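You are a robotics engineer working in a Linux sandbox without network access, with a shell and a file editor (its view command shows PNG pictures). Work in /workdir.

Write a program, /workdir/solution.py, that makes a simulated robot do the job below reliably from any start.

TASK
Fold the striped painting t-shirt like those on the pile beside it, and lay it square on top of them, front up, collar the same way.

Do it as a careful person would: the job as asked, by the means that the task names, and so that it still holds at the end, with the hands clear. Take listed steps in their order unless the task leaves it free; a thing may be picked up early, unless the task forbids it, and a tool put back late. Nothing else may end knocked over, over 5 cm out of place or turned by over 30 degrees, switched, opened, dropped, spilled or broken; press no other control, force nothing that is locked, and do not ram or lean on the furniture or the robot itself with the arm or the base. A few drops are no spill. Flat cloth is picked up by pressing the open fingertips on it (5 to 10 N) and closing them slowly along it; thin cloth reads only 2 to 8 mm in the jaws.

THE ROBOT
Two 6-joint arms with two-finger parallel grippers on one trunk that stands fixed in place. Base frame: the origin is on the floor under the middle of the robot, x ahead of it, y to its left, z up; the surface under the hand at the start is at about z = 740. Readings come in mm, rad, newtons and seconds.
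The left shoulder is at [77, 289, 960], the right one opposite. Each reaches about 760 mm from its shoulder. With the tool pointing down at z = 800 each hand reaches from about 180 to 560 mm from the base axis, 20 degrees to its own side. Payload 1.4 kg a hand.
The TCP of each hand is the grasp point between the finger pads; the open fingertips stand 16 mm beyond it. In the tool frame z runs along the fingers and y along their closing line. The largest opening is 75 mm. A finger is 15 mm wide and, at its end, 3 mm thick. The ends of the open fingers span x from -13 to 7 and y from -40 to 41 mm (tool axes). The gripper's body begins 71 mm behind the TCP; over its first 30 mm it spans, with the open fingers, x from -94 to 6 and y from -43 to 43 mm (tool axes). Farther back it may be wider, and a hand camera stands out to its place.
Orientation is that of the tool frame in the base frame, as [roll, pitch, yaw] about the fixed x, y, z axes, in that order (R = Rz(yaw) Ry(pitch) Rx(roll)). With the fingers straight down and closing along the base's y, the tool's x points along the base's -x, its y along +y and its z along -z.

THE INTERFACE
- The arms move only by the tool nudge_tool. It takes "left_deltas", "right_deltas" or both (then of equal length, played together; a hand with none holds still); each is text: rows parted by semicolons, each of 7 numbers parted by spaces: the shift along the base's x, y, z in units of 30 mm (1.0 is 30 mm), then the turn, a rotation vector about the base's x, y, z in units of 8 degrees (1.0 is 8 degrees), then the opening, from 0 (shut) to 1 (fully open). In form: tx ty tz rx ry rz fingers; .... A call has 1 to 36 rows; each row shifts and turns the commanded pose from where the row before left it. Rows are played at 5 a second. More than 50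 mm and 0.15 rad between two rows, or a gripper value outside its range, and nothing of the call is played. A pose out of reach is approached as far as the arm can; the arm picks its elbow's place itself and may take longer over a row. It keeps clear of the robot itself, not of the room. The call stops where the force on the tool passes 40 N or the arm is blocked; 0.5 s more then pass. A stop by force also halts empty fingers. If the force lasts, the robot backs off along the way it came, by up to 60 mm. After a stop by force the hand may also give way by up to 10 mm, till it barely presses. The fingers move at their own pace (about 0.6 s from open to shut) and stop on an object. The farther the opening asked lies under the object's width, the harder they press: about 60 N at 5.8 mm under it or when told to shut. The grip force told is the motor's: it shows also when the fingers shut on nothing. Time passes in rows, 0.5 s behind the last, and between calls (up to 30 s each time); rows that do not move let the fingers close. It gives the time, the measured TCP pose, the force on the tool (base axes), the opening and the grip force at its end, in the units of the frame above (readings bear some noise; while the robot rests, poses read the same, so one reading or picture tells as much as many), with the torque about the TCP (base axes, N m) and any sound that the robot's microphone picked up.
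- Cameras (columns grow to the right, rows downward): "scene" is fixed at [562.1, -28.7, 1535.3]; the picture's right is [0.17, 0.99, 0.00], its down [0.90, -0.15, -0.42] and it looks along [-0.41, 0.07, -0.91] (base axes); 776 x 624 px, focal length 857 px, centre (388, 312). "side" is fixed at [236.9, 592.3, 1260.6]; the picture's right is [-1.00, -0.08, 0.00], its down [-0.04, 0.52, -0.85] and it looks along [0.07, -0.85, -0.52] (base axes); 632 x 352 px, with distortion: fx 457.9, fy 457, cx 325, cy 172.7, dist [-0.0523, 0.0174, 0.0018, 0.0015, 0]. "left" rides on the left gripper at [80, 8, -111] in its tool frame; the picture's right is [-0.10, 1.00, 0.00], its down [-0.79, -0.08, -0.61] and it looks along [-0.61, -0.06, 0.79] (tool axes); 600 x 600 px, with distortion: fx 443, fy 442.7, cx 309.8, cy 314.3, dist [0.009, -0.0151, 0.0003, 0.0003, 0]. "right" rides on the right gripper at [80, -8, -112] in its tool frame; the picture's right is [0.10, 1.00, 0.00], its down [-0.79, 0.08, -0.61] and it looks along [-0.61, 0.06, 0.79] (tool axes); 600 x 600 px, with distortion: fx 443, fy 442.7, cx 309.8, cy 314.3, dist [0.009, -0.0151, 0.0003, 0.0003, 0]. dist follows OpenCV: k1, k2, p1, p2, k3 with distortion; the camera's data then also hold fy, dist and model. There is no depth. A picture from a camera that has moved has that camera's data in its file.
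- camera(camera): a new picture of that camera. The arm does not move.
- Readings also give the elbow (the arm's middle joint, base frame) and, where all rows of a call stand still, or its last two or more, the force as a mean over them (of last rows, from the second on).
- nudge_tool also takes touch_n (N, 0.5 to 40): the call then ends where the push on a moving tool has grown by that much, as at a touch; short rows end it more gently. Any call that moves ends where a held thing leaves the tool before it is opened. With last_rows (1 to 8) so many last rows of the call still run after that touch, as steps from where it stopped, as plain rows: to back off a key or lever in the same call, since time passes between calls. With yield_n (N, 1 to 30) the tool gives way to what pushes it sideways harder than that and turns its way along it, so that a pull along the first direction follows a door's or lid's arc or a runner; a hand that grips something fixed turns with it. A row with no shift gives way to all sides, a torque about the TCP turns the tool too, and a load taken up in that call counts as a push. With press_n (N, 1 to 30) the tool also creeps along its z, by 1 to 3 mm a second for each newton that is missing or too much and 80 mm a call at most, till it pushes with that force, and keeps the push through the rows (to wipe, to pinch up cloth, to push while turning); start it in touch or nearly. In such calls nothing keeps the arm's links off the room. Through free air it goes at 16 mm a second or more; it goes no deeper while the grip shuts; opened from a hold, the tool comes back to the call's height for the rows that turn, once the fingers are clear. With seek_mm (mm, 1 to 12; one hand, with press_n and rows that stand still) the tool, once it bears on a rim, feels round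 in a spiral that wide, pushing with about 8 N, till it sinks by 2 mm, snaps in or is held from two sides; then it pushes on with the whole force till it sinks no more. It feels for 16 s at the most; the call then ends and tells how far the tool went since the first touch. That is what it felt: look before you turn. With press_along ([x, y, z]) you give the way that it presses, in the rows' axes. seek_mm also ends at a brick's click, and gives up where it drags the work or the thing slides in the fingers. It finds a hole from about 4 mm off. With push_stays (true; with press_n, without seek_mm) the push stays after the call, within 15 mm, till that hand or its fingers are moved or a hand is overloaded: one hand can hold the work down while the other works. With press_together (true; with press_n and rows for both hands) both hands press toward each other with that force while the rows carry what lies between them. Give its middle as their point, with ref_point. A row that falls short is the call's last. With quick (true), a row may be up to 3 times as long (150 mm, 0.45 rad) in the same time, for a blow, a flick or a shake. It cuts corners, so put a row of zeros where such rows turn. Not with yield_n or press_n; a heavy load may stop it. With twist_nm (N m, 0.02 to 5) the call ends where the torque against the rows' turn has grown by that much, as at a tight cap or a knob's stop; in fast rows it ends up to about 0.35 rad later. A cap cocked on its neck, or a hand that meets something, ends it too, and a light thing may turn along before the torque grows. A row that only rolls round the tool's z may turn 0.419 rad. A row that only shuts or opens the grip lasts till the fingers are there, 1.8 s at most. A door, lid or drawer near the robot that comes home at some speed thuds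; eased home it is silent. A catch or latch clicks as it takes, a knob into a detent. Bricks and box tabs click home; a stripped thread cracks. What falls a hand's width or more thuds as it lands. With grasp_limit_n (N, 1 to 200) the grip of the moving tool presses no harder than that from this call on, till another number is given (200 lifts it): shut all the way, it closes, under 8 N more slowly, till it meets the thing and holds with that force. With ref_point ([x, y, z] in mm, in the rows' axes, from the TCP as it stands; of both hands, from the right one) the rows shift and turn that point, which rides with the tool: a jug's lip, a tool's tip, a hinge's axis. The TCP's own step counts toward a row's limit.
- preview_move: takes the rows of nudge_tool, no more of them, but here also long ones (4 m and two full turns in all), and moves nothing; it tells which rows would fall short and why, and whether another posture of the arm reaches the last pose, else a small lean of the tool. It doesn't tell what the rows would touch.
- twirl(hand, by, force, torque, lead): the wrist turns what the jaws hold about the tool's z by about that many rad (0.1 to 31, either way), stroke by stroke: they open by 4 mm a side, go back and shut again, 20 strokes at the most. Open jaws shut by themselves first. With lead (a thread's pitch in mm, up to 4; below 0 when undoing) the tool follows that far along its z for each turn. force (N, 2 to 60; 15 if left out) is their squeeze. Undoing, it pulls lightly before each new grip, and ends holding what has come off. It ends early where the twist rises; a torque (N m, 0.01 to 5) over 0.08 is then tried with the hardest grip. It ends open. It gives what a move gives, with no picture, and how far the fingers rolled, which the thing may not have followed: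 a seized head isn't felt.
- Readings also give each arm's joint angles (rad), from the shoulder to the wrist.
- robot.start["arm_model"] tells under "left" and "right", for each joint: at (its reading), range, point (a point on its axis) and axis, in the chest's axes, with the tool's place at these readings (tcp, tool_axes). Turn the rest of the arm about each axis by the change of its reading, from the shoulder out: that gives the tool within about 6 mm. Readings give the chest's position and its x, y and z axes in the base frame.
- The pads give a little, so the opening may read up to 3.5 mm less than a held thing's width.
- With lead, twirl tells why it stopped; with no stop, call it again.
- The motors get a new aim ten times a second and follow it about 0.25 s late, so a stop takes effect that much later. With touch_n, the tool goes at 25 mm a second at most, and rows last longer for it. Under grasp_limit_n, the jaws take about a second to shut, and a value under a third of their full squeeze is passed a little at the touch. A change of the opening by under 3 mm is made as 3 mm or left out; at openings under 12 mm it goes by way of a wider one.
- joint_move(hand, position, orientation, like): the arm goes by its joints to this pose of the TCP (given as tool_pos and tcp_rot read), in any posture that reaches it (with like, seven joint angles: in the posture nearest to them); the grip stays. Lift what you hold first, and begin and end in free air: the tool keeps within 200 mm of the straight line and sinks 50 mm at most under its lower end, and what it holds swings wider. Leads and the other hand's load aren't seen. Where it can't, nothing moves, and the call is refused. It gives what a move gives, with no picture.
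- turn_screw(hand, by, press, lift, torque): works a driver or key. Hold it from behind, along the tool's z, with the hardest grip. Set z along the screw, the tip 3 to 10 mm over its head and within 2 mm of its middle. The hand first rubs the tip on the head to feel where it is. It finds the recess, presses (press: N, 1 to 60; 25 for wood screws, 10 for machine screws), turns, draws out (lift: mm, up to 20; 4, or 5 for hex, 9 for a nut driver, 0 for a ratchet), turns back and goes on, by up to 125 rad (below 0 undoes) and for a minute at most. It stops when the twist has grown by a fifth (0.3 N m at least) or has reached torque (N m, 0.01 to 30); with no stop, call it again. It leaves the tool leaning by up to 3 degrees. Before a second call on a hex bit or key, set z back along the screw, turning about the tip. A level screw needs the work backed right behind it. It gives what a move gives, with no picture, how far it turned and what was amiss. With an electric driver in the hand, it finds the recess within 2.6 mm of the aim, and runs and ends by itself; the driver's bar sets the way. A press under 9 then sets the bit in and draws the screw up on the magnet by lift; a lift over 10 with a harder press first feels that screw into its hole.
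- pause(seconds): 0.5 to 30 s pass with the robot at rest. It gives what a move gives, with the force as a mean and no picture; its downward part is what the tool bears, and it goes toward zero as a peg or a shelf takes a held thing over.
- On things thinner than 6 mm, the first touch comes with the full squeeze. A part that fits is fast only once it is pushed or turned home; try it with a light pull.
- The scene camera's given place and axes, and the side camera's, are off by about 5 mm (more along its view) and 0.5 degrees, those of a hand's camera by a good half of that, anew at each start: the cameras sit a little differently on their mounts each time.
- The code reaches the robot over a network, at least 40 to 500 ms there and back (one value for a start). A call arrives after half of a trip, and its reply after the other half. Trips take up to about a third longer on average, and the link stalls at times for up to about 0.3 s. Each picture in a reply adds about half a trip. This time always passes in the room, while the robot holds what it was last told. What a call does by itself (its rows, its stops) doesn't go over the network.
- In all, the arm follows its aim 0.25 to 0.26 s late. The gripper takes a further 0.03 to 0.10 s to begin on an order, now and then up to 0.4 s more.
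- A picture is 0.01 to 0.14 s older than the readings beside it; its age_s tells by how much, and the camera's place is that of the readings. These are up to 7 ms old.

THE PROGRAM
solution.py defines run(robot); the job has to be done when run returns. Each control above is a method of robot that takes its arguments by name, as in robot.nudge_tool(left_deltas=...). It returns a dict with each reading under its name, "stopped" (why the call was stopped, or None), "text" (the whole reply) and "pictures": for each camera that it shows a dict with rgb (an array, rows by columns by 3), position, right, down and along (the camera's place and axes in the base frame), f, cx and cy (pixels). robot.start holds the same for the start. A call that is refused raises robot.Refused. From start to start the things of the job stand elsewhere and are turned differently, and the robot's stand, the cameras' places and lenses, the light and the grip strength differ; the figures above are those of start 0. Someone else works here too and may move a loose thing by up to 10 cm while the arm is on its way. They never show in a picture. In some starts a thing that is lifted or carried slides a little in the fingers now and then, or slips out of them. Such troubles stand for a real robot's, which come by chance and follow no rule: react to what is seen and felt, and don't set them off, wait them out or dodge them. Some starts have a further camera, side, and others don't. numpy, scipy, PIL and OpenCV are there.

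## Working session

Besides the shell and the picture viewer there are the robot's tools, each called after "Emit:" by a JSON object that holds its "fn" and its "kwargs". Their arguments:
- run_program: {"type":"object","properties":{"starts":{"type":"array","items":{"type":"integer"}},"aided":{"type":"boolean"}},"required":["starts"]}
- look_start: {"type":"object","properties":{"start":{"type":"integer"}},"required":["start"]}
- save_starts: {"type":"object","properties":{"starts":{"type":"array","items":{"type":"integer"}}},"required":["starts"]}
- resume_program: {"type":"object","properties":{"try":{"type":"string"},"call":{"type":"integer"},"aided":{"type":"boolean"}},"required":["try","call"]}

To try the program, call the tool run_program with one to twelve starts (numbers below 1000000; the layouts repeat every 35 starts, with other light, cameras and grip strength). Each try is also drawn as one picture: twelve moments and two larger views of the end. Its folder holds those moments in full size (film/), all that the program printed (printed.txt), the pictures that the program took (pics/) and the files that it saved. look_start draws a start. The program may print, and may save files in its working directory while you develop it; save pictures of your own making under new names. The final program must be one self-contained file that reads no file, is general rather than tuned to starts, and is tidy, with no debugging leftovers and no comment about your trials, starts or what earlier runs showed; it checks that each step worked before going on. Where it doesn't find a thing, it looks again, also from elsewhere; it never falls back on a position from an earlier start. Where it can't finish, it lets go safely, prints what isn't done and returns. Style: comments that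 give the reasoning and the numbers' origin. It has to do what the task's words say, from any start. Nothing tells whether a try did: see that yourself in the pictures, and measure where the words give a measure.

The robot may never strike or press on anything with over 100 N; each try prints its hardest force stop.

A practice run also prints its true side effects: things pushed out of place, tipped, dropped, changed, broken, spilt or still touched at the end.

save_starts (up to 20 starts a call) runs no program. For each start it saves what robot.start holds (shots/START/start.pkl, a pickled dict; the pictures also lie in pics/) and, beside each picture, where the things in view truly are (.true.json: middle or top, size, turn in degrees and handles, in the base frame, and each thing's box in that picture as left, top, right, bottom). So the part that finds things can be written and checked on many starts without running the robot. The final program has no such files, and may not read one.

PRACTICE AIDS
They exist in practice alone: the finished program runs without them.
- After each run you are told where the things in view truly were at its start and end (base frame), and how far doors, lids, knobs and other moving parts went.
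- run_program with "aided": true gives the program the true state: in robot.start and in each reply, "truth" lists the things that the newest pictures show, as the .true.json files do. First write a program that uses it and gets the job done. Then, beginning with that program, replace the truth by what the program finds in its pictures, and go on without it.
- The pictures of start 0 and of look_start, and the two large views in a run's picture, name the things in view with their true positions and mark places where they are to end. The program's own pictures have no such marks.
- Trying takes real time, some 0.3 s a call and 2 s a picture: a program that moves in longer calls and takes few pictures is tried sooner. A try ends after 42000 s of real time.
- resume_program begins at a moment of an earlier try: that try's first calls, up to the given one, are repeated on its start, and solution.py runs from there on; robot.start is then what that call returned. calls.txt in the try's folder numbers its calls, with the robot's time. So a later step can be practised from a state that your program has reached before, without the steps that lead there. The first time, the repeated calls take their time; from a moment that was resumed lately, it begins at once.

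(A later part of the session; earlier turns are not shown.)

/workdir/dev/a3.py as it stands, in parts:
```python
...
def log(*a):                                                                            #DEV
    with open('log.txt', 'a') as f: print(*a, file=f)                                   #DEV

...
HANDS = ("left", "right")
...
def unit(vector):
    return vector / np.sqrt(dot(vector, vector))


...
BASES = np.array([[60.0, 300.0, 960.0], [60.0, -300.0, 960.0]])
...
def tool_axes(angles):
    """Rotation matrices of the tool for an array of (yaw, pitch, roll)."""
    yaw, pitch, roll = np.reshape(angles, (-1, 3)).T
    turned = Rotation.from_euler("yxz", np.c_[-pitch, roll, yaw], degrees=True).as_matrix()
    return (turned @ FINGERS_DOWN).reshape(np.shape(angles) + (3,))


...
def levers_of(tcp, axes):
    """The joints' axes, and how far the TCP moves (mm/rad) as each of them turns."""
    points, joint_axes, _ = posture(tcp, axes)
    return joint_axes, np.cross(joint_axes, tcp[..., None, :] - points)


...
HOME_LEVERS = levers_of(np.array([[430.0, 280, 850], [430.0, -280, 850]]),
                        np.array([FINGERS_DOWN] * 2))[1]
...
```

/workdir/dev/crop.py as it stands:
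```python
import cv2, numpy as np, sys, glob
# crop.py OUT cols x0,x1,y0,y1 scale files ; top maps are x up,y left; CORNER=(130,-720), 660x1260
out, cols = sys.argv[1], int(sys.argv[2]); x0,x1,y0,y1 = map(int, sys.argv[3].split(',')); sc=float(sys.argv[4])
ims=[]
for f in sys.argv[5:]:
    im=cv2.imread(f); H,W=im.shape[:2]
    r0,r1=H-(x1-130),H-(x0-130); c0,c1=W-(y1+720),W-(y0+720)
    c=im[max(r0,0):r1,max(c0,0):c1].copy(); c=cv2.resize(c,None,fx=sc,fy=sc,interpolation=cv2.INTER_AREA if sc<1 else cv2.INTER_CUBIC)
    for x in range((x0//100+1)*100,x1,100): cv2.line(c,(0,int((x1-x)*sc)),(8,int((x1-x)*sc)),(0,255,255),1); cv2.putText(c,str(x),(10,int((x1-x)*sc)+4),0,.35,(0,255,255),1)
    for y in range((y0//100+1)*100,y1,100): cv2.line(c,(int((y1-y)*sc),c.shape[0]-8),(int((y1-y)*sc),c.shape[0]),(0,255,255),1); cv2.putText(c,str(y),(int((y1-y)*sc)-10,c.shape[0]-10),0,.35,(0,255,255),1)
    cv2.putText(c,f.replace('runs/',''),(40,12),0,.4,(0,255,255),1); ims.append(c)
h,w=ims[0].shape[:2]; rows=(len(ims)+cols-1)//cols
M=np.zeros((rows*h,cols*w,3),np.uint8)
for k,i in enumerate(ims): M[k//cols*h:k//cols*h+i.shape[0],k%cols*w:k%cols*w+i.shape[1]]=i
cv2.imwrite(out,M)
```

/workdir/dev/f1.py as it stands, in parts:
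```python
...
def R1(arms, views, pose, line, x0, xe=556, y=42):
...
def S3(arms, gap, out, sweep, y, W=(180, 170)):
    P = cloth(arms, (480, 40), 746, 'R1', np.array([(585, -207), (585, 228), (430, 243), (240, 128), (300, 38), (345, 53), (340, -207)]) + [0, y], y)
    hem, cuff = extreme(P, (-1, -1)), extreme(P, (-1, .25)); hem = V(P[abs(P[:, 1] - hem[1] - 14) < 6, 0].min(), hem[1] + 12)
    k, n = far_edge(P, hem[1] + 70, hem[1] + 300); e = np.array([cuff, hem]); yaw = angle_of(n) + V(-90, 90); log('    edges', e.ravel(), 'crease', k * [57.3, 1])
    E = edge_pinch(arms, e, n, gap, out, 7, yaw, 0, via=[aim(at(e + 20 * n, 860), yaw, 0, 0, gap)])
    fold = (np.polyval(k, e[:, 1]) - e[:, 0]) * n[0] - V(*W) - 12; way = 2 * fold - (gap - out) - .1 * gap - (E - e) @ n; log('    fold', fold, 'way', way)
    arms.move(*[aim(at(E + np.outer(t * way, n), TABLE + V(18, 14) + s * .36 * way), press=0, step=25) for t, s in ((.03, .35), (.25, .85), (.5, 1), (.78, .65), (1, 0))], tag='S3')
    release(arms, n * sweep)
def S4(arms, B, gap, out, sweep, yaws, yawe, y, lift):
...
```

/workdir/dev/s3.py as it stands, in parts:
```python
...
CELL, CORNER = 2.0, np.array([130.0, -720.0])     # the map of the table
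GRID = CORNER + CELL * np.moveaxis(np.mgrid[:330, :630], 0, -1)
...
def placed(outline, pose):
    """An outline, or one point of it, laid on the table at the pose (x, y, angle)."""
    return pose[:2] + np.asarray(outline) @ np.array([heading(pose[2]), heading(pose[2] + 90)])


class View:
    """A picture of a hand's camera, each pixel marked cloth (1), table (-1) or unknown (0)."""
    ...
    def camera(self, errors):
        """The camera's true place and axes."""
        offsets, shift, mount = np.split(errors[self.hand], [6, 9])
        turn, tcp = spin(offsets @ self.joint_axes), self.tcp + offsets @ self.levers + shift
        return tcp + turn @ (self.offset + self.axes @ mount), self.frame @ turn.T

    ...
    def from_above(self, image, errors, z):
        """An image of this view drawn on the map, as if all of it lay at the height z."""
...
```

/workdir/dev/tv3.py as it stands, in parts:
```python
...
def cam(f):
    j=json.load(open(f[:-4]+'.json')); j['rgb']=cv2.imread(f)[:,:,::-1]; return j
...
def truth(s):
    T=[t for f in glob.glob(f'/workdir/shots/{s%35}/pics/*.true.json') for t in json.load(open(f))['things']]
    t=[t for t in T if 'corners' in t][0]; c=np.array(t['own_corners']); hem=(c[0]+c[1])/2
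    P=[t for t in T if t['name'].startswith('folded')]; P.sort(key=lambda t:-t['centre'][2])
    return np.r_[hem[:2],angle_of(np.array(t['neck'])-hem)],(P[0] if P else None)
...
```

```bash
cd /workdir; cat > dev/zreg.py <<'E'
import re,glob,sys,numpy as np
exec(open('dev/a3.py').read())
num=lambda s:np.array(re.findall(r'-?\d+\.?\d*(?:e-?\d+)?',s),float)
R=[]
for f in sorted(glob.glob('runs/%s_start*/log.txt'%sys.argv[1])):
    L=open(f).read().split('\n'); err=None;n=0
    for i,l in enumerate(L):
        if l.startswith('    shirt'): err=np.radians(num(l.split('[[')[-1]+L[i+1]).reshape(2,6))
        if re.match(r'(\.\.|!!) pinch',l) and L[i+2].startswith('     off'):
            e=num(l.split('end')[1]).reshape(2,6); o=num(L[i+2]); ax=tool_axes(e[:,3:]); tcp=e[:,:3]-16*ax[...,2]
            ja,lev=levers_of(tcp,ax); dz=(err[...,None]*(lev-HOME_LEVERS)).sum(-2)[:,2]; n+=1
            for h in (0,1): R.append([int(f.split('start')[1].split('/')[0]),n,h,e[h,4],np.linalg.norm(e[h,:2]-BASES[h,:2]),dz[h],*o[3*h:3*h+3],o[8+3*h],o[12+h],(o[3*h:3*h+2]@unit(e[h,:2]-BASES[h,:2]))])
R=np.array(R); print('sid n h pitch r dz_model offx offy offz Fz w radial'); 
for r in R[np.lexsort((R[:,2],R[:,1]))]: print(r)
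X=np.c_[np.ones(len(R)),R[:,5],np.maximum(R[:,3],0),np.minimum(R[:,3],0),(R[:,4]-450)/100]; y=R[:,8]
k=np.linalg.lstsq(X,y,rcond=None)[0]; print(np.round(k,3).tolist(),y.std(),(y-X@k).std())
E
python3 dev/zreg.py 012
```

```text
sid n h pitch r dz_model offx offy offz Fz w radial
[  1.    1.    0.   23.  546.5  -4.6   0.5  -1.9   7.5  11.5   3.4   1.2]
[ 11.    1.    0.   31.  572.7  -4.    5.6  -5.7   7.1  11.5   3.    6.6]
[ 13.    1.    0.   29.  563.2   1.6   0.6   3.4   2.9  11.4   2.7  -0.3]
[ 20.    1.    0.   22.  531.8   3.2  -4.2   3.   -0.1  11.1   3.1  -4.8]
[ 21.    1.    0.   13.  517.6   0.4  -3.3   3.3   2.    9.5   2.9  -4. ]
[ 23.    1.    0.   15.  516.7   0.3  -3.    0.8   2.1  10.3   3.2  -3.1]
[ 29.    1.    0.   20.  537.   -0.5  -1.3   1.3   2.9  10.6   3.   -1.5]
[  5.    1.    0.    4.  510.6  -0.   -5.    3.7   1.4   8.4   2.7  -5.7]
[  8.    1.    0.   32.  564.    1.1   2.5  -2.9   2.7  10.1   3.1   3.1]
[  1.    1.    1.  -19.  410.    0.3   0.1  -0.7   7.8   8.5   2.3  -0.6]
[ 11.    1.    1.    5.  507.8  -0.6   1.6  -2.2   5.6   9.8   1.5  -1.4]
[ 13.    1.    1.   -8.  413.4  -0.9   0.8   1.    6.8   9.5   2.    1.3]
[ 20.    1.    1.   -8.  418.2  -0.5   0.4  -0.6   6.5   9.1   3.1  -0.4]
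[ 21.    1.    1.  -23.  475.    0.9  -2.9  -0.9   8.8  10.    3.1  -1.7]
[ 23.    1.    1.  -27.  452.6  -2.4  -1.6  -2.6  10.6   9.4   3.   -3. ]
[ 29.    1.    1.   -8.  433.6  -3.5   0.5  -2.1   8.8   9.1   3.3  -1.7]
[  5.    1.    1.   -8.  388.6   0.6   1.4   0.6   3.4   8.3   3.1   1.2]
[  8.    1.    1.   -8.  496.1  -3.    3.   -4.3   8.6  11.3   0.   -2.8]
[  1.    2.    0.    0.  256.1  -1.2  -3.6   0.8   2.2  12.3   2.8  -3.4]
[ 11.    2.    0.    4.  288.6  -1.2  -4.3   4.2   2.6  11.3   3.5  -6. ]
[ 20.    2.    0.    0.  262.8   0.1  -6.5   2.4   0.9   9.8   2.2  -6.5]
[ 21.    2.    0.    0.  252.1  -0.8  -3.6  -0.3   3.   11.5   1.8  -2.6]
[ 23.    2.    0.    0.  243.3  -1.5  -5.5   2.4   2.7  11.1   2.3  -5.9]
[ 29.    2.    0.    0.  263.1  -0.8  -3.7   2.    0.5  10.9   1.9  -4. ]
[  5.    2.    0.    0.  256.2  -0.9  -1.7   2.1   4.2  12.9   3.8  -2.7]
[  1.    2.    1.    0.  338.1  -0.1  -4.8  -2.6   2.1   8.6   3.2  -5.5]
[ 11.    2.    1.    5.  307.9   0.5  -6.4  -1.2   1.   11.3   2.2  -5.5]
[ 20.    2.    1.    0.  326.1   1.3  -5.2  -2.3   1.9   9.    3.4  -5.7]
[ 21.    2.    1.    0.  330.5   0.2  -6.   -4.5   2.1   9.5   2.9  -7.4]
[ 23.    2.    1.    0.  334.7   1.9  -7.5  -2.1   0.7  10.3   2.9  -7.6]
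[ 29.    2.    1.    0.  311.2   2.8  -7.2  -1.7   2.3  10.    3.   -7.3]
[  5.    2.    1.    0.  318.9   0.9  -7.2  -3.5   0.4   9.    2.3  -8. ]
[  1.    3.    0.   26.  569.4  -5.2   1.   -9.8  12.6  14.4   4.4   8.2]
[ 11.    3.    0.   10.  508.8  -0.6  -0.4   5.1   0.8  10.9   2.   -1.5]
[ 20.    3.    0.    9.  486.4   2.4  -0.6   8.4  -1.   10.2   3.4  -2.3]
[ 21.    3.    0.   26.  547.4  -0.4   2.7  -4.9   6.5  14.2   4.6   5.5]
[ 23.    3.    0.   26.  531.7  -0.6  -1.6  -1.4   5.4  12.2   0.    0.2]
[ 29.    3.    0.   10.  507.    1.1  -4.1   5.1   0.7   9.9   2.2  -5. ]
[  5.    3.    0.   26.  568.7  -7.8   5.8 -11.4  16.6  13.9   3.8  12.6]
[  1.    3.    1.   13.  504.1   0.3  -1.   -4.3   1.2  11.4   3.4  -2.3]
[ 11.    3.    1.   27.  589.4  -0.2   2.4   6.4   3.5  12.2   5.5   6.6]
[ 20.    3.    1.   26.  558.8  -2.9   3.4   7.8   8.3  12.7   3.6   8.4]
[ 21.    3.    1.   17.  520.   -0.8   0.8  -5.5   2.6  11.9   3.7  -1.1]
[ 23.    3.    1.    9.  513.6  -2.8  -1.9  -4.    2.9  11.1   2.3  -3.1]
[ 29.    3.    1.   26.  570.    4.2   0.7   2.1   1.   12.1   4.4   2.2]
[  5.    3.    1.   12.  509.8  -2.   -0.7  -7.5   1.6  11.6   4.2  -3.1]
[  1.    4.    0.   12.  523.7  -1.7  -2.2   3.1   2.4  13.6   3.5  -3.3]
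[ 11.    4.    0.   25.  542.8  -3.2  -2.6  -3.    3.4  16.2   3.   -0.5]
[ 21.    4.    0.   21.  541.3  -0.   -2.    3.3   0.9  15.9   3.5  -3.2]
[  5.    4.    0.   17.  542.8  -4.9  -0.9   3.1   2.   19.9   3.8  -2.1]
[  1.    4.    1.   28.  488.7   1.6   1.4   3.8   1.4  14.2   5.2   3.8]
[ 11.    4.    1.    8.  451.9  -0.3   2.   -8.9   0.6  13.4   4.2  -6.9]
[ 21.    4.    1.   28.  473.7  -0.3   3.9   6.5   5.5  16.7   4.4   7.4]
[  5.    4.    1.   28.  501.3  -2.7   3.7   2.4   2.9  19.9   4.2   4.2]
[1.381, -0.963, 0.09, -0.341, -0.242] 3.4525452331730033 1.9124813416007864
```

```bash
cd /workdir; cat dev/tv3.py | head -30; python3 - <<'E'
import sys; sys.path.insert(0,'dev')
from tv3 import truth
exec(open('dev/a3.py').read()+open('dev/s3.py').read())
print('sid pose | pile | leftline: near xy, far xy, rL(far) rR(near) | rightline near xy far xy rR(far) rL(near) rL(far)')
for s in range(35):
    p,pile=truth(s); o=[]
    for sg in (1,-1):
        n,f=placed([(30,92*sg),(385,100*sg)],p); o+=[n.round(),f.round(),[int(np.linalg.norm(f-BASES[h,:2])) for h in (0,1)]]
    print(s,np.round(p),np.round(pile['centre'][:2]) if pile else None,'|',*o[:3],'|',*o[3:])
E
```

```text
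"""offline helpers: load v3 namespace, build Views from saved pictures"""
import sys,pickle,json,glob,os,time,numpy as np,cv2
from scipy.spatial.transform import Rotation as Rot
ns={}; exec(open('/workdir/dev/a3.py').read()+open('/workdir/dev/s3.py').read(),ns); globals().update({k:v for k,v in ns.items() if k[:2]!='__'})
def cam(f):
    j=json.load(open(f[:-4]+'.json')); j['rgb']=cv2.imread(f)[:,:,::-1]; return j
def view(f,r):
    h=0 if 'left' in os.path.basename(f) else 1; n=HANDS[h]
    return View(h,cam(f),np.array([r[k+'_tool_pos'] for k in HANDS]),Rot.from_euler('xyz',[r[k+'_tcp_rot'] for k in HANDS]).as_matrix(),r[n+'_width'])
def truth(s):
    T=[t for f in glob.glob(f'/workdir/shots/{s%35}/pics/*.true.json') for t in json.load(open(f))['things']]
    t=[t for t in T if 'corners' in t][0]; c=np.array(t['own_corners']); hem=(c[0]+c[1])/2
    P=[t for t in T if t['name'].startswith('folded')]; P.sort(key=lambda t:-t['centre'][2])
    return np.r_[hem[:2],angle_of(np.array(t['neck'])-hem)],(P[0] if P else None)
def show(m): return np.uint8((m+1)*127)[::-1,::-1]
sid pose | pile | leftline: near xy, far xy, rL(far) rR(near) | rightline near xy far xy rR(far) rL(near) rL(far)
0 [216.  20.   7.] [ 330. -425.] | [234. 115.] [585. 167.] [541, 702] | [257. -68.] [610. -31.] [642, 612]
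1 [180. -12.   1.] [ 330. -425.] | [208.  81.] [563.  95.] [543, 639] | [ 212. -103.] [ 567. -105.] [648, 542]
2 [202.  51. -10.] [ 330. -475.] | [248. 136.] [599.  80.] [581, 659] | [215. -45.] [ 563. -116.] [652, 535]
3 [254. -83.   5.] None | [275.  11.] [628.  51.] [620, 667] | [ 292. -172.] [ 646. -148.] [737, 605]
4 [244.  76.   7.] [ 330. -375.] | [261. 172.] [613. 225.] [557, 762] | [285. -11.] [638.  27.] [639, 663]
5 [242. -54.  23.] [ 330. -425.] | [233.  42.] [556. 190.] [507, 697] | [ 306. -127.] [635.   6.] [645, 651]
6 [210.  66.   1.] [ 330. -325.] | [239. 158.] [594. 170.] [549, 711] | [242. -26.] [597. -30.] [629, 600]
7 [219.  52.  12.] [ 330. -375.] | [230. 148.] [576. 227.] [521, 737] | [267. -32.] [616.  31.] [617, 647]
8 [226.  56.   2.] [ 330. -425.] | [253. 149.] [607. 169.] [562, 721] | [259. -34.] [614. -31.] [645, 616]
9 [296. 100.  -2.] [ 430. -325.] | [329. 192.] [684. 188.] [634, 792] | [324.   8.] [678. -11.] [692, 682]
10 [278.  11.  -4.] [ 380. -475.] | [314. 101.] [669.  85.] [645, 720] | [302. -83.] [ 655. -114.] [725, 623]
11 [235.  68.   3.] [ 330. -375.] | [261. 161.] [615. 186.] [566, 737] | [269. -23.] [624. -14.] [645, 632]
12 [232. 126.  -6.] [ 330. -375.] | [272. 214.] [626. 182.] [577, 743] | [252.  31.] [603. -17.] [629, 612]
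13 [248. -34.  13.] [ 330. -425.] | [257.  62.] [601. 148.] [562, 702] | [ 298. -118.] [646. -47.] [680, 638]
14 [258. 110.  -9.] [ 380. -375.] | [302. 197.] [654. 149.] [612, 744] | [273.  15.] [622. -49.] [661, 615]
15 [250. -76.  21.] [ 330. -475.] | [244.  21.] [572. 157.] [531, 686] | [ 311. -151.] [645. -29.] [670, 644]
16 [212.  48. -10.] [ 330. -475.] | [257. 134.] [609.  83.] [590, 669] | [227. -47.] [ 575. -114.] [661, 547]
17 [214.  58.  15.] [ 330. -325.] | [219. 155.] [559. 257.] [500, 748] | [268. -22.] [612.  65.] [600, 661]
18 [274.   7. -19.] [ 380. -525.] | [333.  84.] [671. -26.] [692, 669] | [272. -90.] [ 605. -215.] [749, 551]
19 [258.  20. -12.] [ 380. -475.] | [307. 103.] [656.  38.] [650, 685] | [269. -77.] [ 615. -158.] [719, 572]
20 [236. -23.  16.] [ 330. -425.] | [240.  74.] [579. 179.] [533, 706] | [ 291. -103.] [634. -14.] [654, 641]
21 [180.  54.   3.] [ 330. -425.] | [206. 148.] [560. 173.] [515, 687] | [214. -36.] [569. -27.] [605, 577]
22 [188.  63.  -5.] [ 330. -425.] | [226. 152.] [580. 126.] [548, 672] | [209. -31.] [561. -73.] [624, 550]
23 [170.  33.   2.] [ 330. -425.] | [198. 126.] [552. 145.] [515, 663] | [203. -58.] [559. -55.] [611, 555]
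24 [239. -42.  16.] [ 330. -425.] | [243.  54.] [582. 159.] [540, 695] | [ 293. -123.] [637. -34.] [666, 635]
25 [217. 163. -11.] [ 330. -375.] | [264. 247.] [614. 186.] [565, 736] | [228.  67.] [575. -10.] [601, 590]
26 [172.  86.  -1.] [ 330. -375.] | [204. 177.] [559. 179.] [513, 691] | [200.  -7.] [555. -21.] [590, 568]
27 [230.  10.   0.] [ 330. -425.] | [260. 103.] [615. 113.] [585, 691] | [261. -81.] [616. -87.] [677, 595]
28 [190.   8.   1.] [ 380. -475.] | [219. 101.] [574. 114.] [546, 660] | [222. -83.] [577. -86.] [645, 559]
29 [236.  -9.  14.] [ 330. -425.] | [242.  88.] [584. 184.] [536, 712] | [287. -91.] [633. -10.] [651, 642]
30 [205. -36.   2.] [ 380. -475.] | [231.  57.] [586.  78.] [570, 647] | [ 238. -127.] [ 594. -122.] [680, 562]
31 [184. 102.   0.] [ 330. -375.] | [214. 195.] [569. 204.] [518, 716] | [215.  11.] [570.   4.] [589, 593]
32 [207. -48. -10.] [ 330. -525.] | [252.  37.] [603. -16.] [628, 613] | [ 221. -144.] [ 569. -213.] [722, 516]
33 [258.  34.  -5.] [ 380. -475.] | [297. 123.] [651.  97.] [624, 711] | [279. -60.] [ 632. -102.] [698, 605]
34 [224.  34.  11.] [ 330. -375.] | [235. 131.] [582. 207.] [529, 727] | [271. -50.] [621.  11.] [630, 641]
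```

```bash
cd /workdir
cat > /tmp/t.py <<'E'
import sys; sys.path.insert(0,'dev')
from tv3 import *
import json
j=cam('runs/012_start5/pics/034_left.png'); st=pickle.load(open('shots/5/start.pkl','rb'))
tcps0=np.array([st[h+'_tool_pos'] for h in HANDS]); ax0=Rot.from_euler('xyz',[st[h+'_tcp_rot'] for h in HANDS]).as_matrix()
def fake(h,tips,ang,w):
    ax=tool_axes(np.array(ang,float)); tcp=np.array(tips,float)-16*ax[...,2]; p=dict(st['pictures'][HANDS[h]]); Rr=ax[h]@ax0[h].T
    p['position']=tcp[h]+Rr@(np.array(p['position'])-tcps0[h])
    for k in('right','down','along'): p[k]=Rr@np.array(p[k])
    p['rgb']=np.full((600,600,3),200,np.uint8); p['rgb'][...,0]=255;p['rgb'][...,2]=100
    v=View(h,p,tcp,ax,w); pl,_=v.camera(np.zeros((2,12))); t=np.linalg.norm(GRID-pl[:2],axis=2)/(pl[2]-746)
    return (v.from_above(v.marks,np.zeros((2,12)),746)!=0)*np.where(t<1,1,.3)
ims=[]
for tips,w in (([[410,240,1000],[410,-160,1000]],(75,0)),([[410,240,1000],[410,-160,1000]],(0,0)),([[430,240,1030],[430,-160,1030]],(0,75)),([[380,240,1030],[470,-160,1030]],(0,0))):
    m=[fake(h,tips,[[-90,0,0],[90,0,0]],w[h]) for h in(0,1)]
    im=np.uint8(np.dstack([m[0],m[1],0*m[0]])*255).copy()
    P=np.array([(585,-207),(585,228),(430,243),(240,128),(300,38),(335,53),(330,-207)])+[0,40]
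    cv2.polylines(im,[np.int32((P-CORNER)/2)[:,::-1]],True,(0,0,255)); ims.append(im[::-1,::-1][:,:400])
cv2.imwrite('/tmp/a.png',np.hstack(ims))
E
python3 /tmp/t.py
```

```text
(no output)
```

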